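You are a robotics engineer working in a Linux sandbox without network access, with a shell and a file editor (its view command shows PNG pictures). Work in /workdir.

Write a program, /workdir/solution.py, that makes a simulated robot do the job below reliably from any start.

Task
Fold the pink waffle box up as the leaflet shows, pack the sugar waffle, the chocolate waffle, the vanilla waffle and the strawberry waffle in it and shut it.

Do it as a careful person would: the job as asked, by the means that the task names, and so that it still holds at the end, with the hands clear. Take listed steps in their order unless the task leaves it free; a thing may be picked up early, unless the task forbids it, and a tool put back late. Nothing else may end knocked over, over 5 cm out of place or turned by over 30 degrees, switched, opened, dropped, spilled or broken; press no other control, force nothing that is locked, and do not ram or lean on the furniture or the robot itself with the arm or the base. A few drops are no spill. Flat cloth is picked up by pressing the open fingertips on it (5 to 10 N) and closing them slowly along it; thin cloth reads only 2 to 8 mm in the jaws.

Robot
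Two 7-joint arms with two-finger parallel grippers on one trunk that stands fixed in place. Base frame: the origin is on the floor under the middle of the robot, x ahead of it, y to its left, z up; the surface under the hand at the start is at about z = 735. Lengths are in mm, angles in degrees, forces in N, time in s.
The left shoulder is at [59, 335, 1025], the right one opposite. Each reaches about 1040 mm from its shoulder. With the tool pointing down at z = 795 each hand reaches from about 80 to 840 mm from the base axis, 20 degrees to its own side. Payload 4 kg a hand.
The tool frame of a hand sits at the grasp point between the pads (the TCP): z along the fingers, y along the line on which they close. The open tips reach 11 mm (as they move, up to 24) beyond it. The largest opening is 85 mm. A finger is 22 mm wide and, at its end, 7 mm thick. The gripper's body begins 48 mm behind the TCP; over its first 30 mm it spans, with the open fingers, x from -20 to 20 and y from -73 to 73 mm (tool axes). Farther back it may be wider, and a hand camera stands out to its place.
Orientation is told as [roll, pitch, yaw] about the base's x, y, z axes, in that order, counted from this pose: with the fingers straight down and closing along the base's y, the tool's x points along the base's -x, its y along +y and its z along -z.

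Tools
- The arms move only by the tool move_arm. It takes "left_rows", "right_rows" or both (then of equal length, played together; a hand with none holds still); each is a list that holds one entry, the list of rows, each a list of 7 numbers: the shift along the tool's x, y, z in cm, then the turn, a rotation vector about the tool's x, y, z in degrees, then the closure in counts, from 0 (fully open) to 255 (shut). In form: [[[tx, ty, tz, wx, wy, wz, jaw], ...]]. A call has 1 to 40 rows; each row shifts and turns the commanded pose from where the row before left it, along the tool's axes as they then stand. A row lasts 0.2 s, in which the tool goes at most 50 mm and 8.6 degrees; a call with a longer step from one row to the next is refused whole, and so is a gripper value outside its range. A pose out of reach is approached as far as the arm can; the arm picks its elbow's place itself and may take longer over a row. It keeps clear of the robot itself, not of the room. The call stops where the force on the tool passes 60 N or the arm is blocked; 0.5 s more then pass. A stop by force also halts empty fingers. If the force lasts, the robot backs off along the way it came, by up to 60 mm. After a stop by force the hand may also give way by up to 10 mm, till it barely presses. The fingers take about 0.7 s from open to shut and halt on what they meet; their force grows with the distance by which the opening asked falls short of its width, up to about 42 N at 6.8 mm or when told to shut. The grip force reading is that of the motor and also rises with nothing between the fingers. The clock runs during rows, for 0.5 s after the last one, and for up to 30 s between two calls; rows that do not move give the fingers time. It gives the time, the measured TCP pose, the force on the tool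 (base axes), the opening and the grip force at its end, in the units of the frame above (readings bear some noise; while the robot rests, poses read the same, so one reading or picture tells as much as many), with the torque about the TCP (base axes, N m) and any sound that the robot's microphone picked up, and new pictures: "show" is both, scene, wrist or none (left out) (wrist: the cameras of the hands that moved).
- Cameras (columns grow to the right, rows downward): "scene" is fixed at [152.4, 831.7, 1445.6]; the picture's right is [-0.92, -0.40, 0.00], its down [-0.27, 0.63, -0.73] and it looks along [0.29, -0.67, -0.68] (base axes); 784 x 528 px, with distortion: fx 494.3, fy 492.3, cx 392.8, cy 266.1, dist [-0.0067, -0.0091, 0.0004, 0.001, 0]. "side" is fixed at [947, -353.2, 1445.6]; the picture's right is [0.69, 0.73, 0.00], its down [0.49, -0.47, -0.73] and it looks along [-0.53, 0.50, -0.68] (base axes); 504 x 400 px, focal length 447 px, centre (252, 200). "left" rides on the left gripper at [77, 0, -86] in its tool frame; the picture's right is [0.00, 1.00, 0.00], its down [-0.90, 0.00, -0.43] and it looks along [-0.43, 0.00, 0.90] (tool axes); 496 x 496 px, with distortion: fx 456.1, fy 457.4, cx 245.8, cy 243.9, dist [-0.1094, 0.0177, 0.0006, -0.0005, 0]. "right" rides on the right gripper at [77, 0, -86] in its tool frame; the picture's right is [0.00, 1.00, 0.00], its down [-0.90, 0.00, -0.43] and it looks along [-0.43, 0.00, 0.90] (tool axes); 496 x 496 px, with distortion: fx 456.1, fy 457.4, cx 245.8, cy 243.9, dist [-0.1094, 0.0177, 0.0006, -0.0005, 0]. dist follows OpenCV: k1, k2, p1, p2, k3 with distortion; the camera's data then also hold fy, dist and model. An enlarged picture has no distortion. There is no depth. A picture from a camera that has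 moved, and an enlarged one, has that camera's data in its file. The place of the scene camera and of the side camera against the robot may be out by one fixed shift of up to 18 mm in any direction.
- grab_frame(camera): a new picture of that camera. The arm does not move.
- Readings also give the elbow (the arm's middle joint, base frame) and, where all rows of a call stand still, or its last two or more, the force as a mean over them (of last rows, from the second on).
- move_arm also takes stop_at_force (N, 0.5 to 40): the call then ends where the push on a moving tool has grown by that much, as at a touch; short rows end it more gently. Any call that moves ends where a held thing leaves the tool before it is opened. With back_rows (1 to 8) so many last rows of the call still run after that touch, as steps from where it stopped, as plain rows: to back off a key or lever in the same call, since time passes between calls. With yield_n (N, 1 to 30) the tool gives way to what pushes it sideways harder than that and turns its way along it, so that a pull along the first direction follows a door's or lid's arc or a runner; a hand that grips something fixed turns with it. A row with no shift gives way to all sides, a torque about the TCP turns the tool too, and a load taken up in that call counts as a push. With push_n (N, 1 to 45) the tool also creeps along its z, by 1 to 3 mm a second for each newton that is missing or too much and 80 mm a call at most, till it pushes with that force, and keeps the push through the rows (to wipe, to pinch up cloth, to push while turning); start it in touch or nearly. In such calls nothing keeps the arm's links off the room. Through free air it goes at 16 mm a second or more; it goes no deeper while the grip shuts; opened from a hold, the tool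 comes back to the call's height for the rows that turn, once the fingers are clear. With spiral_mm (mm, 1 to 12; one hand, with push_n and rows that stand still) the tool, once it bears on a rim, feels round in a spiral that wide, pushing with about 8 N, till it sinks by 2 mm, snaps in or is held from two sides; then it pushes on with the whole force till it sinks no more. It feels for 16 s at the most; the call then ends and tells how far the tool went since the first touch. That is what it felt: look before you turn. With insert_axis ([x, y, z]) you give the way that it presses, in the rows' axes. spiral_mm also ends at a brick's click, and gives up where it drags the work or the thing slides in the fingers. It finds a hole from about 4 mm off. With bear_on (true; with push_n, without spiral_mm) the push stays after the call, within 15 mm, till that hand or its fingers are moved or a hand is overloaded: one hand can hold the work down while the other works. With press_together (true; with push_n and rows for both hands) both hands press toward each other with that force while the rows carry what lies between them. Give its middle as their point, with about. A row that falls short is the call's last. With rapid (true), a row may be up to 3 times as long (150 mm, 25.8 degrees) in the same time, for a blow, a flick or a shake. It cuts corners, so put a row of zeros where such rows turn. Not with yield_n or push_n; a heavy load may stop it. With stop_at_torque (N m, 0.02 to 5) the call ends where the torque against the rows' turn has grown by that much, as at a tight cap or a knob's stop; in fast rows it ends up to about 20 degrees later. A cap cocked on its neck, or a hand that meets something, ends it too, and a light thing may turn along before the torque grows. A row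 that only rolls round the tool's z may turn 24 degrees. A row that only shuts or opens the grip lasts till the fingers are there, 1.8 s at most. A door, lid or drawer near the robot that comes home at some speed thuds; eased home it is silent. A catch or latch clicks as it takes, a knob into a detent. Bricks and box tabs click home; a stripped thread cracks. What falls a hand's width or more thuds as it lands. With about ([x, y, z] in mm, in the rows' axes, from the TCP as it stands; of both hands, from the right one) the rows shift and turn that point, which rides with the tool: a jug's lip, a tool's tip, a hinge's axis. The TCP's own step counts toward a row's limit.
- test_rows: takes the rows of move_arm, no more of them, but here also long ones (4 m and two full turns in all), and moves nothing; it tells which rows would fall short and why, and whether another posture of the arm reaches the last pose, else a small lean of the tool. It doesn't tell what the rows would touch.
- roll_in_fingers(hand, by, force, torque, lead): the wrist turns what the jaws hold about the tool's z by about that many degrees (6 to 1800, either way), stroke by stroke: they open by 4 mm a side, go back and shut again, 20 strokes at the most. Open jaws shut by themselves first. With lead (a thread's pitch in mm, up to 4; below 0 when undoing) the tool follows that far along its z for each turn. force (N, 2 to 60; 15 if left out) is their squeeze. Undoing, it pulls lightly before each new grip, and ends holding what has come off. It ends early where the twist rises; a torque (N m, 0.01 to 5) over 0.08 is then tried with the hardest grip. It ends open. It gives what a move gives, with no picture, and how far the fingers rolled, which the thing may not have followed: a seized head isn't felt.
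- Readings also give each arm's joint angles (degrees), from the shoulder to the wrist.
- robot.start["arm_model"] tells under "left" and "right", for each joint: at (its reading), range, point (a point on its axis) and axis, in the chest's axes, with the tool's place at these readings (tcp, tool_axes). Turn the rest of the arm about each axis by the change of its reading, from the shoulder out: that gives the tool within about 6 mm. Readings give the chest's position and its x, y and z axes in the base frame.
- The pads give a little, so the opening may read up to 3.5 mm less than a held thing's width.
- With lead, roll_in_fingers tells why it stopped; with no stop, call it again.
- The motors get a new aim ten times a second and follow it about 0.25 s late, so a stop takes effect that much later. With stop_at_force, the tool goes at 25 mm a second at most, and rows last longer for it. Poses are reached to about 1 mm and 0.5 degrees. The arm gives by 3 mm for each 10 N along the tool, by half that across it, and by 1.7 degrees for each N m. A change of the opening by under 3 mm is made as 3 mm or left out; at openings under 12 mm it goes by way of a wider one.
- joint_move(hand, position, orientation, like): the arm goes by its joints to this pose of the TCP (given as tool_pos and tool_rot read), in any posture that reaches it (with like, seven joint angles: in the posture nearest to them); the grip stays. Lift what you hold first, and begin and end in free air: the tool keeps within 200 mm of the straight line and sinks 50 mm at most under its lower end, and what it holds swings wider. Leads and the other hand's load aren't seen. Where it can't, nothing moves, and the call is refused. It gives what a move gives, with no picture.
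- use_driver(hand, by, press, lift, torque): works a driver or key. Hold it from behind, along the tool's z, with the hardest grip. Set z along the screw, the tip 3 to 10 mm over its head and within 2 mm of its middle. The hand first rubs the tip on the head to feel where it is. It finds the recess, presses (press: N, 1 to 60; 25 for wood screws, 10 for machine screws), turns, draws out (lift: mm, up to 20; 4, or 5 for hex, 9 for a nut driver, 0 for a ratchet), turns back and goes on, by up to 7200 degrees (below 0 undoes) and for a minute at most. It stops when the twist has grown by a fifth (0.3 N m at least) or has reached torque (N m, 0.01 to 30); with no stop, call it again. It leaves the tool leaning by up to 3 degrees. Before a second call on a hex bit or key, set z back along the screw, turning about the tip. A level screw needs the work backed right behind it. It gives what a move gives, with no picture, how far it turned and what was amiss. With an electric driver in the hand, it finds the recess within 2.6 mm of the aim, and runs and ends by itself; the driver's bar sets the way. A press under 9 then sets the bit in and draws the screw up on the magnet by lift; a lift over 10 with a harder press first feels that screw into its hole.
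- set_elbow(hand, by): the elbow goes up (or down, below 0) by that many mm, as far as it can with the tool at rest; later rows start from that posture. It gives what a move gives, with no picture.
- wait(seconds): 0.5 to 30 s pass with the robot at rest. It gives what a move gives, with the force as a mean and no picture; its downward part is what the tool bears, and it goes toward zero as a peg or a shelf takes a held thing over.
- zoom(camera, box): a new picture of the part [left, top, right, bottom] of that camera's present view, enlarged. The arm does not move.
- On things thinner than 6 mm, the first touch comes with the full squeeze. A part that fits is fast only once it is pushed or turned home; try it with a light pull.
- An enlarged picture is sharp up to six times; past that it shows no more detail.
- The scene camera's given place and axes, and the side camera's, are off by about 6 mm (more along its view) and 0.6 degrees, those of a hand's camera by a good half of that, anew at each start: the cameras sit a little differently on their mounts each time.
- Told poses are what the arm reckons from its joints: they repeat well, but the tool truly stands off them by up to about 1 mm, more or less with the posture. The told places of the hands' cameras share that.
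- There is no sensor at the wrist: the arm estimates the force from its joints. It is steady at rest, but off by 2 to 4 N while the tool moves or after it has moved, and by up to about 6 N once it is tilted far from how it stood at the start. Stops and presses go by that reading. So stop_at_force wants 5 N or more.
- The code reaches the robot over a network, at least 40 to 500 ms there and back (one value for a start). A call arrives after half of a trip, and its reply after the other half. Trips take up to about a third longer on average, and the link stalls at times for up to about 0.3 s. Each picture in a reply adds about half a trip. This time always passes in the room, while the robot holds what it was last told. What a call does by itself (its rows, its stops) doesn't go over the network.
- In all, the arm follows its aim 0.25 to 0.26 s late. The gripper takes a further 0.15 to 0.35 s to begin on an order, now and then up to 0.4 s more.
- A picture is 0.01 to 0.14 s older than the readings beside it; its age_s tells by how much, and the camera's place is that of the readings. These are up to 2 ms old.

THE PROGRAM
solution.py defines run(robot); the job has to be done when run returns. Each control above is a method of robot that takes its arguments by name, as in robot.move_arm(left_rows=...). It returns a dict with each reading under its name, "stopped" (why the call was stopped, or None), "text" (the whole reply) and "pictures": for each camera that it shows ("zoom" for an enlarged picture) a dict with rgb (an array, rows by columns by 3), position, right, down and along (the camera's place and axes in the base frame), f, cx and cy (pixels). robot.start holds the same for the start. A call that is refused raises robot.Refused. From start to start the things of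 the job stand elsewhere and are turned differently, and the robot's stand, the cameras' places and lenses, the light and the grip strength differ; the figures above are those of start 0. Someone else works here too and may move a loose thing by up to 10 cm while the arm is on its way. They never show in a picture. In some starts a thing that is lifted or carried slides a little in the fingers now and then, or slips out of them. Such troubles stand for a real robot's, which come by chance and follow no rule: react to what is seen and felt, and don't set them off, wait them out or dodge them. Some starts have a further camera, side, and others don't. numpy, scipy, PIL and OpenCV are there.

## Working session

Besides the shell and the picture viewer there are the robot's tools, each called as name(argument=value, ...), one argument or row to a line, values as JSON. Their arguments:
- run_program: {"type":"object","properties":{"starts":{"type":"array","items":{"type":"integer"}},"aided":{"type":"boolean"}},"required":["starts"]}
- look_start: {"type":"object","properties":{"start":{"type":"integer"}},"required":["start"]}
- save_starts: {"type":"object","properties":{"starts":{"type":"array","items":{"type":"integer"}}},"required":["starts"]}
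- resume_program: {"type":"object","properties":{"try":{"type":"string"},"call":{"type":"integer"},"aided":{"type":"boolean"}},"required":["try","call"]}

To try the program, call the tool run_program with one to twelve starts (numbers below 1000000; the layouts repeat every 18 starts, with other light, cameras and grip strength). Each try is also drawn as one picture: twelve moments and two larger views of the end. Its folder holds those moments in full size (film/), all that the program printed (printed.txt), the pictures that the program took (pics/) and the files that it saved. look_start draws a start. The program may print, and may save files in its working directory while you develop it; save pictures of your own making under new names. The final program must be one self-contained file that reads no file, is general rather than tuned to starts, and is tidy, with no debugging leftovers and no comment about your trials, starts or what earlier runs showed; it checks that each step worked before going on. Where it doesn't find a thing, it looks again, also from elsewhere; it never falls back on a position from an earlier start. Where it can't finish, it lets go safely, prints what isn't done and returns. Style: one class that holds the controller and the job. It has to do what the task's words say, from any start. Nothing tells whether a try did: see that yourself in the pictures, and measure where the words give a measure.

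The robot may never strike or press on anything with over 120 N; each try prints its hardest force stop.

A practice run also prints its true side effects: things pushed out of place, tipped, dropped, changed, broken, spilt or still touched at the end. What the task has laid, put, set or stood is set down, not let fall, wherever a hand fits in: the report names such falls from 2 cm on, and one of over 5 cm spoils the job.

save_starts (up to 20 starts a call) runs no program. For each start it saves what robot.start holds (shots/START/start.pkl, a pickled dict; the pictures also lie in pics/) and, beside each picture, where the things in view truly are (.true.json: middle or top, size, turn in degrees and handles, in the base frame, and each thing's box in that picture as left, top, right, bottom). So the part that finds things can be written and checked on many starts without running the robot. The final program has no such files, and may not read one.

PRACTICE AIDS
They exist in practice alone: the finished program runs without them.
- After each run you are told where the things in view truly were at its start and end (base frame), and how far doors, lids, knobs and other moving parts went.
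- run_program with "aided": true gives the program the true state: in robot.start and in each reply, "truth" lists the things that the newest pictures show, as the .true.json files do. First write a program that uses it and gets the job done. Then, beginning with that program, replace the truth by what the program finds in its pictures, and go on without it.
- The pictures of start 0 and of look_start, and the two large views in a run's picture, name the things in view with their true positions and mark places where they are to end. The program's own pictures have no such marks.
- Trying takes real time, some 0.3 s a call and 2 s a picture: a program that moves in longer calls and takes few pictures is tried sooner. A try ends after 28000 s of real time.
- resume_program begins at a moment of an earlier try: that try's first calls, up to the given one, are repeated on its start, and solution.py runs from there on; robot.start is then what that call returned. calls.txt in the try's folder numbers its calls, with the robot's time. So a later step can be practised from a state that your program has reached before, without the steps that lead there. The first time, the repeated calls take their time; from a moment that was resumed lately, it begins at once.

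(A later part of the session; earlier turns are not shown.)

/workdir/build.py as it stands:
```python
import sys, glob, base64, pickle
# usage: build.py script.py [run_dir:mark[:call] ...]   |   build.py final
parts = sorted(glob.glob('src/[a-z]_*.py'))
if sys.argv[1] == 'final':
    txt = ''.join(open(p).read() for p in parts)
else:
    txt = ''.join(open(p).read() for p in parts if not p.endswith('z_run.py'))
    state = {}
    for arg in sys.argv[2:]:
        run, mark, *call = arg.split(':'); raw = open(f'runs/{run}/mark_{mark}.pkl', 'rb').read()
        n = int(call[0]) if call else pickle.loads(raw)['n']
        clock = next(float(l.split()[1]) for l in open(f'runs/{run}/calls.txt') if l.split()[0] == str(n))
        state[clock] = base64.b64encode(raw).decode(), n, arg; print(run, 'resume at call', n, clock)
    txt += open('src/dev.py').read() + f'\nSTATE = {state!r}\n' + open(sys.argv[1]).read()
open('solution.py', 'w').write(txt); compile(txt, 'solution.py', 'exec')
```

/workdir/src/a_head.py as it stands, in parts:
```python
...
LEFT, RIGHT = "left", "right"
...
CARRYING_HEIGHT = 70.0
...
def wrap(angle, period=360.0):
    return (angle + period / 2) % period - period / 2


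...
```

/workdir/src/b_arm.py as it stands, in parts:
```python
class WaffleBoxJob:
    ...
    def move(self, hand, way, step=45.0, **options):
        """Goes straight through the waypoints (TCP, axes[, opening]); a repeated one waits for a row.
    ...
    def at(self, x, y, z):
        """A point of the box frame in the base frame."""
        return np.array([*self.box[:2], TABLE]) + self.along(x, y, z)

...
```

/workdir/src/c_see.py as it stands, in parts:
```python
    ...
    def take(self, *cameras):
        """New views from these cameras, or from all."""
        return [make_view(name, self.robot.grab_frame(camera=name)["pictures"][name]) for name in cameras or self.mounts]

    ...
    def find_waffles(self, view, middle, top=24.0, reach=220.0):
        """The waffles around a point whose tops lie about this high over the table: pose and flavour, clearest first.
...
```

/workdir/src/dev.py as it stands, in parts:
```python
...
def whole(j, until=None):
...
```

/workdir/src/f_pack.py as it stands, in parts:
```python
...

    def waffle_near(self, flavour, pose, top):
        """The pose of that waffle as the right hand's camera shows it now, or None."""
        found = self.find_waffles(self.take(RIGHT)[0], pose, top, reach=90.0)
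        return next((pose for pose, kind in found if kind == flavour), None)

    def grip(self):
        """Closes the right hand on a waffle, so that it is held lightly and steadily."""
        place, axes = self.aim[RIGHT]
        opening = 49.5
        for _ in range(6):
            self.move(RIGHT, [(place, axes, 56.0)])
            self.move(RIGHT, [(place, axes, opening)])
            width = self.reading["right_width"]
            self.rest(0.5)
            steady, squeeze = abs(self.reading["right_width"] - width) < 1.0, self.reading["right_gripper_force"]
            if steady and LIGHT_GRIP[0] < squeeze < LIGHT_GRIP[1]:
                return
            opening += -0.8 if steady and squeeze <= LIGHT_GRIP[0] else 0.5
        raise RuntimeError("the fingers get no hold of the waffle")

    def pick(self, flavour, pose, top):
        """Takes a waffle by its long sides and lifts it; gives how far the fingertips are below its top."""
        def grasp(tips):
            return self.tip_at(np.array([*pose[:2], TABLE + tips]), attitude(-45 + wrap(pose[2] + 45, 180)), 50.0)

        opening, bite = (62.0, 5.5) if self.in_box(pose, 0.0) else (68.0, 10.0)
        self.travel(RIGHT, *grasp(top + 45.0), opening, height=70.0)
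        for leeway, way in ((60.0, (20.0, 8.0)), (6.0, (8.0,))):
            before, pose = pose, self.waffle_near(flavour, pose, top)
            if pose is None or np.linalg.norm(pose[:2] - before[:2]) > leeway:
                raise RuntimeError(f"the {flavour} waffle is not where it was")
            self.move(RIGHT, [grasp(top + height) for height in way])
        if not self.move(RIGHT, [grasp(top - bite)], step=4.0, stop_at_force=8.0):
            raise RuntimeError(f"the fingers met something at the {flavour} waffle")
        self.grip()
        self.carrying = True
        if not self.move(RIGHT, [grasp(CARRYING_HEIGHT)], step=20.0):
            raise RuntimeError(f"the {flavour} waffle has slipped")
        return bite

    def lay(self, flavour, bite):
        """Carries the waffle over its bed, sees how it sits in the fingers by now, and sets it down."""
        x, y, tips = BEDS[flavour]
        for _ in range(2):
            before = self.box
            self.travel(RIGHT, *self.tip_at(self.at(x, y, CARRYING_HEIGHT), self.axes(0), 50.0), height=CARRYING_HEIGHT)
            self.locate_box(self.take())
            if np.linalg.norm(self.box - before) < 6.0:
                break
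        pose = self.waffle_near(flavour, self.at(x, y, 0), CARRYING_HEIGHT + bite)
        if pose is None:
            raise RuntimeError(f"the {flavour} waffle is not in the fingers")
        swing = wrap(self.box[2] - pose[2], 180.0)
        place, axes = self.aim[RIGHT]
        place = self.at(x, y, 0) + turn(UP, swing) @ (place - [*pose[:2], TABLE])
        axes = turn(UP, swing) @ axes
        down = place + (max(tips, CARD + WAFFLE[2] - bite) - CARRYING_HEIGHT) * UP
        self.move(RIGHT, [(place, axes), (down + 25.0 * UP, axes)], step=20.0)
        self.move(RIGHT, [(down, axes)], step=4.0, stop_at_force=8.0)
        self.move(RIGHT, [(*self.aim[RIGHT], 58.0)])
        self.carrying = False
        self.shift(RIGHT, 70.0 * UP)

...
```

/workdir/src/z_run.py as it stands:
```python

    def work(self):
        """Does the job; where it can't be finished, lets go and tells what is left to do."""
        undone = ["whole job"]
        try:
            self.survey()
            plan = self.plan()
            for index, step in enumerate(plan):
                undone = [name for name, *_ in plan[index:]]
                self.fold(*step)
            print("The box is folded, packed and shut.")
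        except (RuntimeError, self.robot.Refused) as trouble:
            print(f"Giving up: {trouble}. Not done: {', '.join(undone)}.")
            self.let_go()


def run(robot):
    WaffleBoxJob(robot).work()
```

```bash
cd /workdir; python3 - <<'E'
p='src/f_pack.py'; s=open(p).read()
old=s[s.index("        for leeway, way in"):s.index("        if not self.move(RIGHT, [grasp(top - bite)]")]
new='''        pose = self.waffle_near(flavour, pose, top, 60.0)
        self.move(RIGHT, [grasp(top + 20.0), grasp(top + 8.0)])
        self.waffle_near(flavour, pose, top, 8.0)
'''
s=s.replace(old,new)
old=s[s.index("    def waffle_near("):s.index("    def grip(")]
new='''    def waffle_near(self, flavour, place, top, leeway):
        """The pose of that waffle as the right hand's camera shows it now; it has to be this near to a place."""
        for pose, kind in self.find_waffles(self.take(RIGHT)[0], place, top, reach=leeway + 70.0):
            if kind == flavour and np.linalg.norm(pose[:2] - place[:2]) < leeway:
                return pose
        raise RuntimeError(f"the {flavour} waffle is not where it should be")

'''
s=s.replace(old,new)
old=s[s.index("        pose = self.waffle_near(flavour, self.at(x, y, 0)"):s.index("        swing = wrap(self.box[2] - pose[2], 180.0)")]
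s=s.replace(old,"        pose = self.waffle_near(flavour, self.at(x, y, 0), CARRYING_HEIGHT + bite, 30.0)\n")
open(p,'w').write(s)
E
sed -n 20,100p src/f_pack.py; cat > exp.py <<'E'
def script(j): whole(j)
E
python3 build.py exp.py
```

```text
    def in_box(self, pose, size=1.0):
        """Whether a waffle's corners, or with size 0 its middle, lie within the walls."""
        corners = within(self.box, placed(pose, grid([-1, 1], [-1, 1], [0]) * WAFFLE * size))
        return bool(np.all(np.abs(corners[:, :2]) < (HALF_X, HALF_Y)))

    def waffle_near(self, flavour, place, top, leeway):
        """The pose of that waffle as the right hand's camera shows it now; it has to be this near to a place."""
        for pose, kind in self.find_waffles(self.take(RIGHT)[0], place, top, reach=leeway + 70.0):
            if kind == flavour and np.linalg.norm(pose[:2] - place[:2]) < leeway:
                return pose
        raise RuntimeError(f"the {flavour} waffle is not where it should be")

    def grip(self):
        """Closes the right hand on a waffle, so that it is held lightly and steadily."""
        place, axes = self.aim[RIGHT]
        opening = 49.5
        for _ in range(6):
            self.move(RIGHT, [(place, axes, 56.0)])
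            self.move(RIGHT, [(place, axes, opening)])
            width = self.reading["right_width"]
            self.rest(0.5)
            steady, squeeze = abs(self.reading["right_width"] - width) < 1.0, self.reading["right_gripper_force"]
            if steady and LIGHT_GRIP[0] < squeeze < LIGHT_GRIP[1]:
                return
            opening += -0.8 if steady and squeeze <= LIGHT_GRIP[0] else 0.5
        raise RuntimeError("the fingers get no hold of the waffle")

    def pick(self, flavour, pose, top):
        """Takes a waffle by its long sides and lifts it; gives how far the fingertips are below its top."""
        def grasp(tips):
            return self.tip_at(np.array([*pose[:2], TABLE + tips]), attitude(-45 + wrap(pose[2] + 45, 180)), 50.0)

        opening, bite = (62.0, 5.5) if self.in_box(pose, 0.0) else (68.0, 10.0)
        self.travel(RIGHT, *grasp(top + 45.0), opening, height=70.0)
        pose = self.waffle_near(flavour, pose, top, 60.0)
        self.move(RIGHT, [grasp(top + 20.0), grasp(top + 8.0)])
        self.waffle_near(flavour, pose, top, 8.0)
        if not self.move(RIGHT, [grasp(top - bite)], step=4.0, stop_at_force=8.0):
            raise RuntimeError(f"the fingers met something at the {flavour} waffle")
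        self.grip()
        self.carrying = True
        if not self.move(RIGHT, [grasp(CARRYING_HEIGHT)], step=20.0):
            raise RuntimeError(f"the {flavour} waffle has slipped")
        return bite

    def lay(self, flavour, bite):
        """Carries the waffle over its bed, sees how it sits in the fingers by now, and sets it down."""
        x, y, tips = BEDS[flavour]
        for _ in range(2):
            before = self.box
            self.travel(RIGHT, *self.tip_at(self.at(x, y, CARRYING_HEIGHT), self.axes(0), 50.0), height=CARRYING_HEIGHT)
            self.locate_box(self.take())
            if np.linalg.norm(self.box - before) < 6.0:
                break
        pose = self.waffle_near(flavour, self.at(x, y, 0), CARRYING_HEIGHT + bite, 30.0)
        swing = wrap(self.box[2] - pose[2], 180.0)
        place, axes = self.aim[RIGHT]
        place = self.at(x, y, 0) + turn(UP, swing) @ (place - [*pose[:2], TABLE])
        axes = turn(UP, swing) @ axes
        down = place + (max(tips, CARD + WAFFLE[2] - bite) - CARRYING_HEIGHT) * UP
        self.move(RIGHT, [(place, axes), (down + 25.0 * UP, axes)], step=20.0)
        self.move(RIGHT, [(down, axes)], step=4.0, stop_at_force=8.0)
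        self.move(RIGHT, [(*self.aim[RIGHT], 58.0)])
        self.carrying = False
        self.shift(RIGHT, 70.0 * UP)

    def packed(self):
        """The flavours of the waffles that lie in their beds."""
        view = self.look_down(self.at(0, 0, 0))
        return {flavour for pose, flavour in self.find_waffles(view, self.box, CARD + WAFFLE[2], reach=130.0)
                if self.in_box(pose) and np.linalg.norm(pose[:2] - self.at(*BEDS[flavour])[:2]) < 15.0}

    def pack(self):
        """Packs the waffles one by one; one that slips or is moved is looked for again."""
        packed, places = self.packed(), []
        for _ in range(10):
            flavour = next((flavour for flavour in BEDS if flavour not in packed), None)
            if flavour is None:
                return
            try:
```

run_program(
  starts=[108,109,110,112,113,114,117,118,121,122,125,115],
  aided=true,
)

```text
start 108: the program ran to its end; ended at 1550 s after 1205 calls; force stops 0; side effects: none; picture: runs/044_start108/film.png
truly, at the start (base frame, mm): pink waffle box middle [414.0, 246.0, 736.0], turned -14.0 degrees; sugar waffle middle [491.0, -230.0, 749.0], turned -38.0 degrees; pink waffle box inside top [414.0, 248.0, 737.0], turned -14.0 degrees; chocolate waffle middle [540.0, -171.0, 749.0], turned -43.0 degrees; vanilla waffle middle [404.0, -157.0, 749.0], turned -41.0 degrees; strawberry waffle middle [452.0, -98.0, 749.0], turned -37.0 degrees; waffle tray middle [472.0, -164.0, 741.0], turned -130.0 degrees; pink waffle box right side middle [541.0, 214.0, 736.0], turned to 0.0 degrees (shut 90.0, open 0.0); pink waffle box back wall middle [441.0, 353.0, 736.0], turned to -0.0 degrees (shut 90.0, open 0.0); pink waffle box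 right back ear middle [567.0, 320.0, 736.0], turned to 0.0 degrees (shut 90.0, open 0.0); pink waffle box front wall middle [387.0, 139.0, 736.0], turned to -0.0 degrees (shut 90.0, open 0.0); pink waffle box right front ear middle [513.0, 106.0, 736.0], turned to -0.0 degrees (shut 90.0, open 0.0); pink waffle box wall top middle [380.0, 113.0, 736.0], turned to -0.0 degrees (shut 90.0, open 0.0); pink waffle box left side middle [287.0, 278.0, 736.0], turned to 0.0 degrees (shut 90.0, open 0.0); pink waffle box lid middle [467.0, 455.0, 736.0], turned to 0.0 degrees (shut 90.0, open 0.0); pink waffle box inner wall middle [374.0, 87.0, 736.0], turned to -0.0 degrees (shut 90.0, open 0.0)
truly, at the end (base frame, mm): pink waffle box inside top [490.0, 114.0, 737.0], turned -1.0 degrees; pink waffle box wall top middle [489.0, 30.0, 785.0], turned to 83.4 degrees (shut 90.0, open 0.0); pink waffle box front wall middle [489.0, 27.0, 761.0], turned to 89.4 degrees (shut 90.0, open 0.0); pink waffle box inner wall middle [490.0, 33.0, 762.0], turned to 95.7 degrees (shut 90.0, open 0.0); pink waffle box lid flap middle [490.0, 37.0, 758.0], turned to 85.1 degrees (shut 90.0, open 0.0); pink waffle box lid middle [490.0, 119.0, 782.0], turned to 94.7 degrees (shut 90.0, open 0.0); pink waffle box left lid wing middle [388.0, 117.0, 762.0], turned to 90.3 degrees (shut 90.0, open 0.0); pink waffle box left side middle [384.0, 114.0, 761.0], turned to 89.6 degrees (shut 90.0, open 0.0); pink waffle box right lid wing middle [593.0, 115.0, 762.0], turned to 89.2 degrees (shut 90.0, open 0.0); pink waffle box right side middle [597.0, 112.0, 761.0], turned to 89.6 degrees (shut 90.0, open 0.0); pink waffle box back wall middle [491.0, 199.0, 761.0], turned to 87.6 degrees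 (shut 90.0, open 0.0); pink waffle box left back ear middle [411.0, 196.0, 761.0], turned to 89.5 degrees (shut 90.0, open 0.0); waffle tray middle [472.0, -164.0, 741.0], turned -130.0 degrees; waffle box leaflet middle [789.0, 128.0, 868.0], turned -86.0 degrees
truly, parts that move: pink waffle box right side turns from 90 (shut) to 0 (open) degrees: 0 at the start, 0 to 139.2 on the way, 89.6 at the end; pink waffle box back wall turns from 90 (shut) to 0 (open) degrees: -0 at the start, -0.2 to 90.5 on the way, 87.6 at the end; pink waffle box right back ear turns from 90 (shut) to 0 (open) degrees: 0 at the start, -7 to 147.3 on the way, 89.4 at the end; pink waffle box front wall turns from 90 (shut) to 0 (open) degrees: -0 at the start, -0 to 90.1 on the way, 89.4 at the end; pink waffle box right front ear turns from 90 (shut) to 0 (open) degrees: -0 at the start, -7 to 144.4 on the way, 89.6 at the end; pink waffle box wall top turns from 90 (shut) to 0 (open) degrees: -0 at the start, -0 to 98.4 on the way, 83.4 at the end; pink waffle box left side turns from 90 (shut) to 0 (open) degrees: 0 at the start, 0 to 140.2 on the way, 89.6 at the end; pink waffle box lid turns from 90 (shut) to 0 (open) degrees: 0 at the start, -0.5 to 94.7 on the way, 94.7 at the end
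Trying again: the chocolate waffle is not where it should be.
Trying again: the chocolate waffle is not where it should be.
Trying again: the chocolate waffle is not where it should be.
Trying again: the chocolate waffle is not where it should be.
Trying again: the chocolate waffle is not where it should be.
Trying again: the chocolate waffle is not where it should be.
Trying again: the chocolate waffle is not where it should be.
Trying again: the chocolate waffle is not where it should be.
Trying again: the chocolate waffle is not where it should be.
Trying again: the chocolate waffle did not get into the box.
Trying again: the chocolate waffle is not where it should be.
Trying again: the chocolate waffle is not where it should be.
Trying again: the chocolate waffle is not where it should be.
Trying again: the chocolate waffle is not where it should be.
Trying again: the chocolate waffle is not where it should be.
Trying again: the chocolate waffle is not where it should be.
Trying again: the chocolate waffle is not where it should be.
Trying again: the chocolate waffle is not where it should be.
Trying again: the chocolate waffle is not where it should be.
Trying again: the chocolate waffle is not where it should be.
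Trying again: the chocolate waffle did not get into the box.
Trying again: the chocolate waffle is not where it should be.
Trying again: the chocolate waffle is not where it should be.
Trying again: the chocolate waffle is not where it should be.
Trying again: the chocolate waffle is not where it should be.
Trying again: the chocolate waffle is not where it should be.
Trying again: the chocolate waffle is not where it should be.
Trying again: the chocolate waffle is not where it should be.
Trying again: the chocolate waffle is not where it should be.
Trying again: the chocolate waffle is not where it should be.
Trying again: the chocolate waffle is not where it should be.
Trying again: the chocolate waffle did not get into the box.
Trying again: the chocolate waffle is not where it should be.
Trying again: the chocolate waffle is not where it should be.
Trying again: the chocolate waffle is not where it should be.
Trying again: the chocolate waffle is not where it should be.
ALL DONE, clicks 2

start 109: the program ran to its end; ended at 709 s after 462 calls; force stops 0; side effects: none; picture: runs/044_start109/film.png
truly, at the start (base frame, mm): pink waffle box middle [380.0, 149.0, 736.0], turned -6.0 degrees; sugar waffle middle [392.0, -152.0, 749.0], turned 135.0 degrees; pink waffle box inside top [380.0, 150.0, 737.0], turned -6.0 degrees; chocolate waffle middle [336.0, -204.0, 749.0], turned 130.0 degrees; vanilla waffle middle [470.0, -235.0, 749.0], turned 132.0 degrees; strawberry waffle middle [415.0, -287.0, 749.0], turned 136.0 degrees; pink waffle box right side middle [510.0, 136.0, 736.0], turned to 0.0 degrees (shut 90.0, open 0.0); pink waffle box right front ear middle [498.0, 24.0, 736.0], turned to -0.0 degrees (shut 90.0,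 open 0.0); waffle box leaflet middle [738.0, 118.0, 868.0], turned -92.0 degrees; pink waffle box right back ear middle [521.0, 244.0, 736.0], turned to 0.0 degrees (shut 90.0, open 0.0); pink waffle box front wall middle [368.0, 39.0, 736.0], turned to -0.0 degrees (shut 90.0, open 0.0); pink waffle box wall top middle [366.0, 13.0, 736.0], turned to -0.0 degrees (shut 90.0, open 0.0); waffle tray middle [403.0, -219.0, 741.0], turned 43.0 degrees; pink waffle box inner wall middle [363.0, -14.0, 736.0], turned to -0.0 degrees (shut 90.0, open 0.0); pink waffle box back wall middle [391.0, 258.0, 736.0], turned to -0.0 degrees (shut 90.0, open 0.0); pink waffle box right lid wing middle [523.0, 354.0, 736.0], turned to 0.0 degrees (shut 90.0, open 0.0)
truly, at the end (base frame, mm): pink waffle box inside top [493.0, 62.0, 737.0], turned 0.0 degrees; pink waffle box wall top middle [493.0, -23.0, 785.0], turned to 83.6 degrees (shut 90.0, open 0.0); pink waffle box front wall middle [493.0, -26.0, 761.0], turned to 89.4 degrees (shut 90.0, open 0.0); pink waffle box inner wall middle [493.0, -19.0, 762.0], turned to 95.5 degrees (shut 90.0, open 0.0); pink waffle box lid flap middle [493.0, -15.0, 758.0], turned to 85.1 degrees (shut 90.0, open 0.0); pink waffle box lid middle [493.0, 67.0, 782.0], turned to 94.7 degrees (shut 90.0, open 0.0); pink waffle box left lid wing middle [391.0, 64.0, 762.0], turned to 90.1 degrees (shut 90.0, open 0.0); pink waffle box right lid wing middle [596.0, 64.0, 762.0], turned to 88.5 degrees (shut 90.0, open 0.0); pink waffle box left side middle [387.0, 61.0, 761.0], turned to 89.6 degrees (shut 90.0, open 0.0); pink waffle box back wall middle [493.0, 147.0, 761.0], turned to 87.6 degrees (shut 90.0, open 0.0); pink waffle box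 right side middle [600.0, 60.0, 761.0], turned to 89.7 degrees (shut 90.0, open 0.0); waffle tray middle [403.0, -219.0, 741.0], turned 43.0 degrees; waffle box leaflet middle [738.0, 118.0, 868.0], turned -92.0 degrees
truly, parts that move: pink waffle box right side turns from 90 (shut) to 0 (open) degrees: 0 at the start, 0 to 139.7 on the way, 89.7 at the end; pink waffle box right front ear turns from 90 (shut) to 0 (open) degrees: -0 at the start, -8 to 145.2 on the way, 89.6 at the end; pink waffle box right back ear turns from 90 (shut) to 0 (open) degrees: 0 at the start, -8 to 149.8 on the way, 89.4 at the end; pink waffle box front wall turns from 90 (shut) to 0 (open) degrees: -0 at the start, -0 to 90.6 on the way, 89.4 at the end; pink waffle box wall top turns from 90 (shut) to 0 (open) degrees: -0 at the start, -0 to 99.6 on the way, 83.6 at the end; pink waffle box inner wall turns from 90 (shut) to 0 (open) degrees: -0 at the start, -0 to 108.7 on the way, 95.5 at the end; pink waffle box back wall turns from 90 (shut) to 0 (open) degrees: -0 at the start, -0.2 to 90.5 on the way, 87.6 at the end; pink waffle box right lid wing turns from 90 (shut) to 0 (open) degrees: 0 at the start, 0 to 151 on the way, 88.5 at the end
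Trying again: the chocolate waffle is not where it should be.
ALL DONE, clicks 2

start 110: the program ran to its end; ended at 642 s after 437 calls; force stops 0; side effects: none; picture: runs/044_start110/film.png
truly, at the start (base frame, mm): pink waffle box middle [400.0, 254.0, 736.0], turned 9.0 degrees; sugar waffle middle [446.0, -116.0, 749.0], turned 158.0 degrees; pink waffle box inside top [400.0, 255.0, 737.0], turned 9.0 degrees; chocolate waffle middle [415.0, -185.0, 749.0], turned 153.0 degrees; vanilla waffle middle [551.0, -163.0, 749.0], turned 155.0 degrees; strawberry waffle middle [520.0, -232.0, 749.0], turned 159.0 degrees; pink waffle box right front ear middle [547.0, 164.0, 736.0], turned to -0.0 degrees (shut 90.0, open 0.0); pink waffle box right side middle [529.0, 274.0, 736.0], turned to 0.0 degrees (shut 90.0, open 0.0); pink waffle box front wall middle [418.0, 145.0, 736.0], turned to -0.0 degrees (shut 90.0, open 0.0); pink waffle box wall top middle [422.0, 118.0, 736.0], turned to -0.0 degrees (shut 90.0, open 0.0); pink waffle box inner wall middle [426.0, 92.0, 736.0], turned to -0.0 degrees (shut 90.0, open 0.0); pink waffle box right back ear middle [511.0, 382.0, 736.0], turned to 0.0 degrees (shut 90.0, open 0.0); pink waffle box back wall middle [383.0, 362.0, 736.0], turned to -0.0 degrees (shut 90.0, open 0.0); waffle box leaflet middle [783.0, 182.0, 868.0], turned -90.0 degrees; pink waffle box left front ear middle [289.0, 122.0, 736.0], turned to -0.0 degrees (shut 90.0, open 0.0); pink waffle box left side middle [271.0, 233.0, 736.0], turned to 0.0 degrees (shut 90.0, open 0.0)
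truly, at the end (base frame, mm): pink waffle box inside top [491.0, 78.0, 737.0], turned 0.0 degrees; pink waffle box wall top middle [491.0, -7.0, 785.0], turned to 83.3 degrees (shut 90.0, open 0.0); pink waffle box front wall middle [491.0, -9.0, 761.0], turned to 89.5 degrees (shut 90.0, open 0.0); pink waffle box inner wall middle [491.0, -3.0, 762.0], turned to 95.8 degrees (shut 90.0, open 0.0); pink waffle box lid flap middle [491.0, 1.0, 758.0], turned to 85.1 degrees (shut 90.0, open 0.0); pink waffle box lid middle [491.0, 83.0, 782.0], turned to 94.7 degrees (shut 90.0, open 0.0); pink waffle box left lid wing middle [389.0, 81.0, 762.0], turned to 89.9 degrees (shut 90.0, open 0.0); pink waffle box left side middle [385.0, 77.0, 761.0], turned to 89.6 degrees (shut 90.0, open 0.0); pink waffle box right lid wing middle [594.0, 80.0, 762.0], turned to 90.1 degrees (shut 90.0, open 0.0); pink waffle box back wall middle [492.0, 163.0, 761.0], turned to 87.6 degrees (shut 90.0, open 0.0); pink waffle box right side middle [598.0, 76.0, 761.0], turned to 89.9 degrees (shut 90.0, open 0.0); waffle tray middle [483.0, -174.0, 741.0], turned 66.0 degrees; waffle box leaflet middle [783.0, 182.0, 868.0], turned -90.0 degrees
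truly, parts that move: pink waffle box right front ear turns from 90 (shut) to 0 (open) degrees: -0 at the start, -8.2 to 145.2 on the way, 89.6 at the end; pink waffle box right side turns from 90 (shut) to 0 (open) degrees: 0 at the start, 0 to 139.8 on the way, 89.9 at the end; pink waffle box front wall turns from 90 (shut) to 0 (open) degrees: -0 at the start, -0 to 90.5 on the way, 89.5 at the end; pink waffle box wall top turns from 90 (shut) to 0 (open) degrees: -0 at the start, -0 to 99.6 on the way, 83.3 at the end; pink waffle box inner wall turns from 90 (shut) to 0 (open) degrees: -0 at the start, -0 to 107.9 on the way, 95.8 at the end; pink waffle box right back ear turns from 90 (shut) to 0 (open) degrees: 0 at the start, -8.1 to 150.5 on the way, 89.4 at the end; pink waffle box back wall turns from 90 (shut) to 0 (open) degrees: -0 at the start, -0.2 to 90.5 on the way, 87.6 at the end; pink waffle box left front ear turns from 90 (shut) to 0 (open) degrees: -0 at the start, -9.8 to 147.2 on the way, 89.6 at the end
ALL DONE, clicks 2

start 112: the program ran to its end; ended at 741 s after 440 calls; force stops 0; side effects: none; picture: runs/044_start112/film.png
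truly, at the start (base frame, mm): pink waffle box middle [415.0, 73.0, 736.0], turned -7.0 degrees; sugar waffle middle [476.0, -308.0, 749.0], turned 18.0 degrees; pink waffle box inside top [416.0, 74.0, 737.0], turned -7.0 degrees; chocolate waffle middle [455.0, -235.0, 749.0], turned 13.0 degrees; vanilla waffle middle [367.0, -339.0, 749.0], turned 15.0 degrees; strawberry waffle middle [346.0, -266.0, 749.0], turned 19.0 degrees; pink waffle box front wall middle [402.0, -36.0, 736.0], turned to -0.0 degrees (shut 90.0, open 0.0); pink waffle box wall top middle [399.0, -63.0, 736.0], turned to -0.0 degrees (shut 90.0, open 0.0); pink waffle box inner wall middle [395.0, -90.0, 736.0], turned to -0.0 degrees (shut 90.0, open 0.0); pink waffle box left front ear middle [272.0, -22.0, 736.0], turned to -0.0 degrees (shut 90.0, open 0.0); pink waffle box left side middle [286.0, 89.0, 736.0], turned to 0.0 degrees (shut 90.0, open 0.0); pink waffle box right front ear middle [531.0, -54.0, 736.0], turned to -0.0 degrees (shut 90.0, open 0.0); pink waffle box right side middle [545.0, 57.0, 736.0], turned to 0.0 degrees (shut 90.0, open 0.0); pink waffle box back wall middle [429.0, 182.0, 736.0], turned to -0.0 degrees (shut 90.0, open 0.0); waffle tray middle [411.0, -287.0, 741.0], turned -74.0 degrees; pink waffle box left back ear middle [299.0, 197.0, 736.0], turned to 0.0 degrees (shut 90.0, open 0.0)
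truly, at the end (base frame, mm): pink waffle box inside top [495.0, 61.0, 737.0], turned 0.0 degrees; pink waffle box wall top middle [496.0, -24.0, 785.0], turned to 83.6 degrees (shut 90.0, open 0.0); pink waffle box front wall middle [496.0, -26.0, 761.0], turned to 89.4 degrees (shut 90.0, open 0.0); pink waffle box inner wall middle [496.0, -20.0, 762.0], turned to 95.5 degrees (shut 90.0, open 0.0); pink waffle box lid flap middle [496.0, -16.0, 758.0], turned to 85.1 degrees (shut 90.0, open 0.0); pink waffle box lid middle [495.0, 66.0, 782.0], turned to 94.7 degrees (shut 90.0, open 0.0); pink waffle box right lid wing middle [598.0, 64.0, 762.0], turned to 89.0 degrees (shut 90.0, open 0.0); pink waffle box back wall middle [494.0, 146.0, 761.0], turned to 87.6 degrees (shut 90.0, open 0.0); pink waffle box left lid wing middle [393.0, 62.0, 762.0], turned to 90.2 degrees (shut 90.0, open 0.0); pink waffle box right side middle [601.0, 60.0, 761.0], turned to 89.8 degrees (shut 90.0, open 0.0); pink waffle box left side middle [389.0, 59.0, 761.0], turned to 89.6 degrees (shut 90.0, open 0.0); waffle box leaflet middle [733.0, 135.0, 868.0], turned -93.0 degrees; waffle tray middle [411.0, -287.0, 741.0], turned -74.0 degrees
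truly, parts that move: pink waffle box front wall turns from 90 (shut) to 0 (open) degrees: -0 at the start, -0 to 90.6 on the way, 89.4 at the end; pink waffle box wall top turns from 90 (shut) to 0 (open) degrees: -0 at the start, -0 to 99.7 on the way, 83.6 at the end; pink waffle box inner wall turns from 90 (shut) to 0 (open) degrees: -0 at the start, -0 to 108.5 on the way, 95.5 at the end; pink waffle box left front ear turns from 90 (shut) to 0 (open) degrees: -0 at the start, -6.5 to 148 on the way, 89.6 at the end; pink waffle box left side turns from 90 (shut) to 0 (open) degrees: 0 at the start, 0 to 138.9 on the way, 89.6 at the end; pink waffle box right front ear turns from 90 (shut) to 0 (open) degrees: -0 at the start, -6.1 to 147.6 on the way, 89.6 at the end; pink waffle box right side turns from 90 (shut) to 0 (open) degrees: 0 at the start, 0 to 138.7 on the way, 89.8 at the end; pink waffle box back wall turns from 90 (shut) to 0 (open) degrees: -0 at the start, -0.2 to 90.5 on the way, 87.6 at the end
ALL DONE, clicks 2

start 113: the program ran to its end; ended at 669 s after 435 calls; force stops 0; side effects: none; picture: runs/044_start113/film.png
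truly, at the start (base frame, mm): pink waffle box middle [349.0, 253.0, 736.0], turned -7.0 degrees; sugar waffle middle [437.0, -159.0, 749.0], turned 55.0 degrees; pink waffle box inside top [350.0, 255.0, 737.0], turned -7.0 degrees; chocolate waffle middle [376.0, -114.0, 749.0], turned 50.0 degrees; vanilla waffle middle [369.0, -251.0, 749.0], turned 52.0 degrees; strawberry waffle middle [308.0, -206.0, 749.0], turned 56.0 degrees; pink waffle box right side middle [479.0, 237.0, 736.0], turned to 0.0 degrees (shut 90.0, open 0.0); pink waffle box right front ear middle [465.0, 126.0, 736.0], turned to -0.0 degrees (shut 90.0, open 0.0); waffle box leaflet middle [739.0, 102.0, 868.0], turned -87.0 degrees; pink waffle box right back ear middle [493.0, 345.0, 736.0], turned to 0.0 degrees (shut 90.0, open 0.0); pink waffle box front wall middle [336.0, 144.0, 736.0], turned to -0.0 degrees (shut 90.0, open 0.0); pink waffle box wall top middle [332.0, 117.0, 736.0], turned to -0.0 degrees (shut 90.0, open 0.0); pink waffle box inner wall middle [329.0, 91.0, 736.0], turned to -0.0 degrees (shut 90.0, open 0.0); waffle tray middle [372.0, -182.0, 741.0], turned -37.0 degrees; pink waffle box back wall middle [363.0, 362.0, 736.0], turned to -0.0 degrees (shut 90.0, open 0.0); pink waffle box right lid wing middle [497.0, 455.0, 736.0], turned to 0.0 degrees (shut 90.0, open 0.0)
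truly, at the end (base frame, mm): pink waffle box middle [490.0, 92.0, 736.0], turned 0.0 degrees; pink waffle box inside top [490.0, 93.0, 737.0], turned 0.0 degrees; pink waffle box wall top middle [491.0, 9.0, 785.0], turned to 82.9 degrees (shut 90.0, open 0.0); pink waffle box front wall middle [491.0, 6.0, 761.0], turned to 89.5 degrees (shut 90.0, open 0.0); pink waffle box inner wall middle [491.0, 12.0, 762.0], turned to 96.2 degrees (shut 90.0, open 0.0); pink waffle box lid flap middle [491.0, 16.0, 758.0], turned to 85.1 degrees (shut 90.0, open 0.0); pink waffle box lid middle [490.0, 98.0, 782.0], turned to 94.7 degrees (shut 90.0, open 0.0); pink waffle box left lid wing middle [388.0, 94.0, 762.0], turned to 89.6 degrees (shut 90.0, open 0.0); pink waffle box right lid wing middle [593.0, 96.0, 762.0], turned to 88.4 degrees (shut 90.0, open 0.0); pink waffle box left side middle [384.0, 91.0, 761.0], turned to 89.6 degrees (shut 90.0, open 0.0); pink waffle box back wall middle [489.0, 178.0, 761.0], turned to 87.6 degrees (shut 90.0, open 0.0); pink waffle box right side middle [596.0, 92.0, 761.0], turned to 89.7 degrees (shut 90.0, open 0.0); waffle tray middle [372.0, -182.0, 741.0], turned -37.0 degrees; waffle box leaflet middle [739.0, 102.0, 868.0], turned -87.0 degrees
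truly, parts that move: pink waffle box right side turns from 90 (shut) to 0 (open) degrees: 0 at the start, 0 to 138.9 on the way, 89.7 at the end; pink waffle box right front ear turns from 90 (shut) to 0 (open) degrees: -0 at the start, -6.3 to 145.8 on the way, 89.6 at the end; pink waffle box right back ear turns from 90 (shut) to 0 (open) degrees: 0 at the start, -6.3 to 147.4 on the way, 89.4 at the end; pink waffle box front wall turns from 90 (shut) to 0 (open) degrees: -0 at the start, -0 to 90.6 on the way, 89.5 at the end; pink waffle box wall top turns from 90 (shut) to 0 (open) degrees: -0 at the start, -0 to 99.7 on the way, 82.9 at the end; pink waffle box inner wall turns from 90 (shut) to 0 (open) degrees: -0 at the start, -0 to 108.7 on the way, 96.2 at the end; pink waffle box back wall turns from 90 (shut) to 0 (open) degrees: -0 at the start, -0.2 to 90.5 on the way, 87.6 at the end; pink waffle box right lid wing turns from 90 (shut) to 0 (open) degrees: 0 at the start, 0 to 150.8 on the way, 88.4 at the end
ALL DONE, clicks 2

start 114: the program ran to its end; ended at 687 s after 433 calls; force stops 0; side effects: none; picture: runs/044_start114/film.png
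truly, at the start (base frame, mm): pink waffle box middle [450.0, 194.0, 736.0], turned -23.0 degrees; sugar waffle middle [549.0, -71.0, 749.0], turned 112.0 degrees; pink waffle box inside top [450.0, 195.0, 737.0], turned -23.0 degrees; chocolate waffle middle [478.0, -97.0, 749.0], turned 107.0 degrees; vanilla waffle middle [589.0, -178.0, 749.0], turned 109.0 degrees; strawberry waffle middle [518.0, -204.0, 749.0], turned 113.0 degrees; pink waffle box right back ear middle [613.0, 243.0, 736.0], turned to 0.0 degrees (shut 90.0, open 0.0); pink waffle box back wall middle [493.0, 295.0, 736.0], turned to -0.0 degrees (shut 90.0, open 0.0); pink waffle box right lid wing middle [647.0, 348.0, 736.0], turned to 0.0 degrees (shut 90.0, open 0.0); pink waffle box lid middle [534.0, 392.0, 736.0], turned to 0.0 degrees (shut 90.0, open 0.0); waffle tray middle [533.0, -138.0, 741.0], turned 20.0 degrees; pink waffle box right side middle [570.0, 143.0, 736.0], turned to 0.0 degrees (shut 90.0, open 0.0); waffle box leaflet middle [830.0, 238.0, 868.0], turned -94.0 degrees; pink waffle box left back ear middle [373.0, 345.0, 736.0], turned to 0.0 degrees (shut 90.0, open 0.0); pink waffle box lid flap middle [574.0, 485.0, 736.0], turned to 0.0 degrees (shut 90.0, open 0.0); pink waffle box left lid wing middle [424.0, 442.0, 736.0], turned to 0.0 degrees (shut 90.0, open 0.0)
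truly, at the end (base frame, mm): pink waffle box middle [474.0, 117.0, 736.0], turned -3.0 degrees; pink waffle box inside top [474.0, 118.0, 737.0], turned -3.0 degrees; pink waffle box wall top middle [470.0, 34.0, 785.0], turned to 84.2 degrees (shut 90.0, open 0.0); pink waffle box front wall middle [470.0, 31.0, 761.0], turned to 89.4 degrees (shut 90.0, open 0.0); pink waffle box inner wall middle [470.0, 37.0, 762.0], turned to 94.9 degrees (shut 90.0, open 0.0); pink waffle box lid flap middle [470.0, 41.0, 759.0], turned to 85.5 degrees (shut 90.0, open 0.0); pink waffle box lid middle [474.0, 123.0, 782.0], turned to 94.3 degrees (shut 90.0, open 0.0); pink waffle box left lid wing middle [372.0, 126.0, 763.0], turned to 90.1 degrees (shut 90.0, open 0.0); pink waffle box right lid wing middle [577.0, 115.0, 763.0], turned to 88.4 degrees (shut 90.0, open 0.0); pink waffle box left side middle [368.0, 122.0, 761.0], turned to 89.5 degrees (shut 90.0, open 0.0); pink waffle box right side middle [580.0, 112.0, 761.0], turned to 89.7 degrees (shut 90.0, open 0.0); pink waffle box back wall middle [478.0, 204.0, 761.0], turned to 87.6 degrees (shut 90.0, open 0.0); waffle tray middle [533.0, -138.0, 741.0], turned 20.0 degrees; waffle box leaflet middle [830.0, 238.0, 868.0], turned -94.0 degrees
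truly, parts that move: pink waffle box right back ear turns from 90 (shut) to 0 (open) degrees: 0 at the start, -6.6 to 148.6 on the way, 89.4 at the end; pink waffle box back wall turns from 90 (shut) to 0 (open) degrees: -0 at the start, -0 to 90.5 on the way, 87.6 at the end; pink waffle box right lid wing turns from 90 (shut) to 0 (open) degrees: 0 at the start, 0 to 150.9 on the way, 88.4 at the end; pink waffle box lid turns from 90 (shut) to 0 (open) degrees: 0 at the start, -0.5 to 94.3 on the way, 94.3 at the end; pink waffle box right side turns from 90 (shut) to 0 (open) degrees: 0 at the start, 0 to 139 on the way, 89.7 at the end; pink waffle box left back ear turns from 90 (shut) to 0 (open) degrees: 0 at the start, -9.5 to 150.8 on the way, 89.5 at the end; pink waffle box lid flap turns from 90 (shut) to 0 (open) degrees: 0 at the start, 0 to 118.4 on the way, 85.5 at the end; pink waffle box left lid wing turns from 90 (shut) to 0 (open) degrees: 0 at the start, 0 to 153.9 on the way, 90.1 at the end
ALL DONE, clicks 2

start 117: the program ran to its end; ended at 977 s after 551 calls; force stops 0; side effects: none; picture: runs/044_start117/film.png
truly, at the start (base frame, mm): pink waffle box middle [389.0, 276.0, 736.0], turned -5.0 degrees; sugar waffle middle [453.0, -194.0, 749.0], turned -25.0 degrees; pink waffle box inside top [389.0, 278.0, 737.0], turned -5.0 degrees; chocolate waffle middle [487.0, -126.0, 749.0], turned -30.0 degrees; vanilla waffle middle [351.0, -143.0, 749.0], turned -28.0 degrees; strawberry waffle middle [385.0, -75.0, 749.0], turned -24.0 degrees; pink waffle box right front ear middle [509.0, 152.0, 736.0], turned to -0.0 degrees (shut 90.0, open 0.0); pink waffle box right side middle [519.0, 264.0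, 736.0], turned to 0.0 degrees (shut 90.0, open 0.0); waffle tray middle [419.0, -135.0, 741.0], turned -117.0 degrees; pink waffle box front wall middle [379.0, 167.0, 736.0], turned to -0.0 degrees (shut 90.0, open 0.0); pink waffle box wall top middle [376.0, 140.0, 736.0], turned to -0.0 degrees (shut 90.0, open 0.0); waffle box leaflet middle [736.0, 289.0, 868.0], turned -95.0 degrees; pink waffle box inner wall middle [374.0, 113.0, 736.0], turned to -0.0 degrees (shut 90.0, open 0.0); pink waffle box right back ear middle [529.0, 373.0, 736.0], turned to 0.0 degrees (shut 90.0, open 0.0); pink waffle box back wall middle [399.0, 386.0, 736.0], turned to -0.0 degrees (shut 90.0, open 0.0); pink waffle box left front ear middle [249.0, 177.0, 736.0], turned to -0.0 degrees (shut 90.0, open 0.0)
truly, at the end (base frame, mm): pink waffle box inside top [495.0, 100.0, 737.0], turned 0.0 degrees; pink waffle box wall top middle [495.0, 16.0, 785.0], turned to 84.2 degrees (shut 90.0, open 0.0); pink waffle box front wall middle [495.0, 13.0, 761.0], turned to 89.4 degrees (shut 90.0, open 0.0); pink waffle box inner wall middle [495.0, 19.0, 762.0], turned to 95.0 degrees (shut 90.0, open 0.0); pink waffle box lid flap middle [495.0, 23.0, 758.0], turned to 85.1 degrees (shut 90.0, open 0.0); pink waffle box lid middle [495.0, 105.0, 782.0], turned to 94.6 degrees (shut 90.0, open 0.0); pink waffle box left lid wing middle [393.0, 103.0, 762.0], turned to 91.9 degrees (shut 90.0, open 0.0); pink waffle box left side middle [388.0, 99.0, 761.0], turned to 89.6 degrees (shut 90.0, open 0.0); pink waffle box right lid wing middle [597.0, 102.0, 762.0], turned to 90.3 degrees (shut 90.0, open 0.0); pink waffle box right side middle [601.0, 99.0, 761.0], turned to 89.8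 degrees (shut 90.0, open 0.0); pink waffle box back wall middle [495.0, 185.0, 761.0], turned to 87.6 degrees (shut 90.0, open 0.0); waffle tray middle [419.0, -135.0, 741.0], turned -117.0 degrees; pink waffle box left back ear middle [415.0, 182.0, 761.0], turned to 89.4 degrees (shut 90.0, open 0.0); waffle box leaflet middle [737.0, 289.0, 868.0], turned -95.0 degrees
truly, parts that move: pink waffle box right front ear turns from 90 (shut) to 0 (open) degrees: -0 at the start, -8.9 to 145.8 on the way, 89.6 at the end; pink waffle box right side turns from 90 (shut) to 0 (open) degrees: 0 at the start, 0 to 140.1 on the way, 89.8 at the end; pink waffle box front wall turns from 90 (shut) to 0 (open) degrees: -0 at the start, -0 to 90.5 on the way, 89.4 at the end; pink waffle box wall top turns from 90 (shut) to 0 (open) degrees: -0 at the start, -0 to 99.6 on the way, 84.2 at the end; pink waffle box inner wall turns from 90 (shut) to 0 (open) degrees: -0 at the start, -0 to 108 on the way, 95 at the end; pink waffle box right back ear turns from 90 (shut) to 0 (open) degrees: 0 at the start, -8.9 to 147.7 on the way, 89.4 at the end; pink waffle box back wall turns from 90 (shut) to 0 (open) degrees: -0 at the start, -0.2 to 90.5 on the way, 87.6 at the end; pink waffle box left front ear turns from 90 (shut) to 0 (open) degrees: -0 at the start, -10.9 to 147.2 on the way, 89.6 at the end
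ALL DONE, clicks 2

start 118: the program ran to its end; ended at 659 s after 449 calls; force stops 0; side effects: none; picture: runs/044_start118/film.png
truly, at the start (base frame, mm): pink waffle box middle [434.0, 233.0, 736.0], turned 28.0 degrees; sugar waffle middle [489.0, -57.0, 749.0], turned 106.0 degrees; pink waffle box inside top [433.0, 234.0, 737.0], turned 28.0 degrees; chocolate waffle middle [416.0, -76.0, 749.0], turned 101.0 degrees; vanilla waffle middle [517.0, -168.0, 749.0], turned 103.0 degrees; strawberry waffle middle [443.0, -186.0, 749.0], turned 107.0 degrees; waffle tray middle [466.0, -122.0, 741.0], turned 14.0 degrees; pink waffle box right side middle [549.0, 295.0, 736.0], turned to 0.0 degrees (shut 90.0, open 0.0); pink waffle box front wall middle [486.0, 136.0, 736.0], turned to -0.0 degrees (shut 90.0, open 0.0); pink waffle box right front ear middle [602.0, 196.0, 736.0], turned to -0.0 degrees (shut 90.0, open 0.0); pink waffle box wall top middle [499.0, 112.0, 736.0], turned to -0.0 degrees (shut 90.0, open 0.0); pink waffle box back wall middle [381.0, 329.0, 736.0], turned to -0.0 degrees (shut 90.0, open 0.0); pink waffle box right back ear middle [496.0, 391.0, 736.0], turned to 0.0 degrees (shut 90.0, open 0.0); pink waffle box inner wall middle [512.0, 89.0, 736.0], turned to -0.0 degrees (shut 90.0, open 0.0); pink waffle box left side middle [319.0, 171.0, 736.0], turned to 0.0 degrees (shut 90.0, open 0.0); pink waffle box left front ear middle [372.0, 72.0, 736.0], turned to -0.0 degrees (shut 90.0, open 0.0)
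truly, at the end (base frame, mm): pink waffle box inside top [456.0, 142.0, 737.0], turned 0.0 degrees; pink waffle box wall top middle [457.0, 57.0, 785.0], turned to 82.9 degrees (shut 90.0, open 0.0); pink waffle box front wall middle [457.0, 55.0, 761.0], turned to 89.5 degrees (shut 90.0, open 0.0); pink waffle box inner wall middle [457.0, 61.0, 762.0], turned to 96.2 degrees (shut 90.0, open 0.0); pink waffle box lid flap middle [457.0, 65.0, 758.0], turned to 85.1 degrees (shut 90.0, open 0.0); pink waffle box lid middle [456.0, 147.0, 782.0], turned to 94.7 degrees (shut 90.0, open 0.0); pink waffle box right lid wing middle [558.0, 145.0, 762.0], turned to 89.9 degrees (shut 90.0, open 0.0); pink waffle box left lid wing middle [354.0, 144.0, 762.0], turned to 90.6 degrees (shut 90.0, open 0.0); pink waffle box right side middle [563.0, 141.0, 761.0], turned to 89.6 degrees (shut 90.0, open 0.0); pink waffle box back wall middle [455.0, 227.0, 761.0], turned to 87.6 degrees (shut 90.0, open 0.0); pink waffle box left side middle [350.0, 140.0, 761.0], turned to 89.6 degrees (shut 90.0, open 0.0); waffle tray middle [466.0, -122.0, 741.0], turned 14.0 degrees; pink waffle box right back ear middle [535.0, 224.0, 761.0], turned to 89.4 degrees (shut 90.0, open 0.0); waffle box leaflet middle [781.0, 197.0, 868.0], turned -92.0 degrees
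truly, parts that move: pink waffle box right side turns from 90 (shut) to 0 (open) degrees: 0 at the start, 0 to 139.5 on the way, 89.6 at the end; pink waffle box front wall turns from 90 (shut) to 0 (open) degrees: -0 at the start, -0 to 90.5 on the way, 89.5 at the end; pink waffle box right front ear turns from 90 (shut) to 0 (open) degrees: -0 at the start, -7.6 to 148.3 on the way, 89.6 at the end; pink waffle box wall top turns from 90 (shut) to 0 (open) degrees: -0 at the start, -0 to 98.6 on the way, 82.9 at the end; pink waffle box back wall turns from 90 (shut) to 0 (open) degrees: -0 at the start, -0.2 to 90.5 on the way, 87.6 at the end; pink waffle box right back ear turns from 90 (shut) to 0 (open) degrees: 0 at the start, -7.6 to 148.1 on the way, 89.4 at the end; pink waffle box inner wall turns from 90 (shut) to 0 (open) degrees: -0 at the start, -0 to 107.5 on the way, 96.2 at the end; pink waffle box left side turns from 90 (shut) to 0 (open) degrees: 0 at the start, 0 to 139.2 on the way, 89.6 at the end
ALL DONE, clicks 2

start 121: the program ran to its end; ended at 1353 s after 1240 calls; force stops 0; side effects: none; picture: runs/044_start121/film.png
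truly, at the start (base frame, mm): pink waffle box middle [428.0, 208.0, 736.0], turned 12.0 degrees; sugar waffle middle [447.0, -195.0, 749.0], turned -66.0 degrees; pink waffle box inside top [428.0, 209.0, 737.0], turned 12.0 degrees; chocolate waffle middle [517.0, -167.0, 749.0], turned -71.0 degrees; vanilla waffle middle [405.0, -89.0, 749.0], turned -69.0 degrees; strawberry waffle middle [475.0, -61.0, 749.0], turned -65.0 degrees; waffle tray middle [461.0, -128.0, 741.0], turned -158.0 degrees; pink waffle box front wall middle [451.0, 100.0, 736.0], turned to -0.0 degrees (shut 90.0, open 0.0); pink waffle box wall top middle [457.0, 74.0, 736.0], turned to -0.0 degrees (shut 90.0, open 0.0); pink waffle box inner wall middle [462.0, 48.0, 736.0], turned to -0.0 degrees (shut 90.0, open 0.0); pink waffle box left front ear middle [324.0, 72.0, 736.0], turned to -0.0 degrees (shut 90.0, open 0.0); pink waffle box right front ear middle [579.0, 125.0, 736.0], turned to -0.0 degrees (shut 90.0, open 0.0); pink waffle box left side middle [301.0, 181.0, 736.0], turned to 0.0 degrees (shut 90.0, open 0.0); pink waffle box right side middle [556.0, 235.0, 736.0], turned to 0.0 degrees (shut 90.0, open 0.0); pink waffle box back wall middle [406.0, 316.0, 736.0], turned to -0.0 degrees (shut 90.0, open 0.0); pink waffle box left back ear middle [278.0, 288.0, 736.0], turned to 0.0 degrees (shut 90.0, open 0.0)
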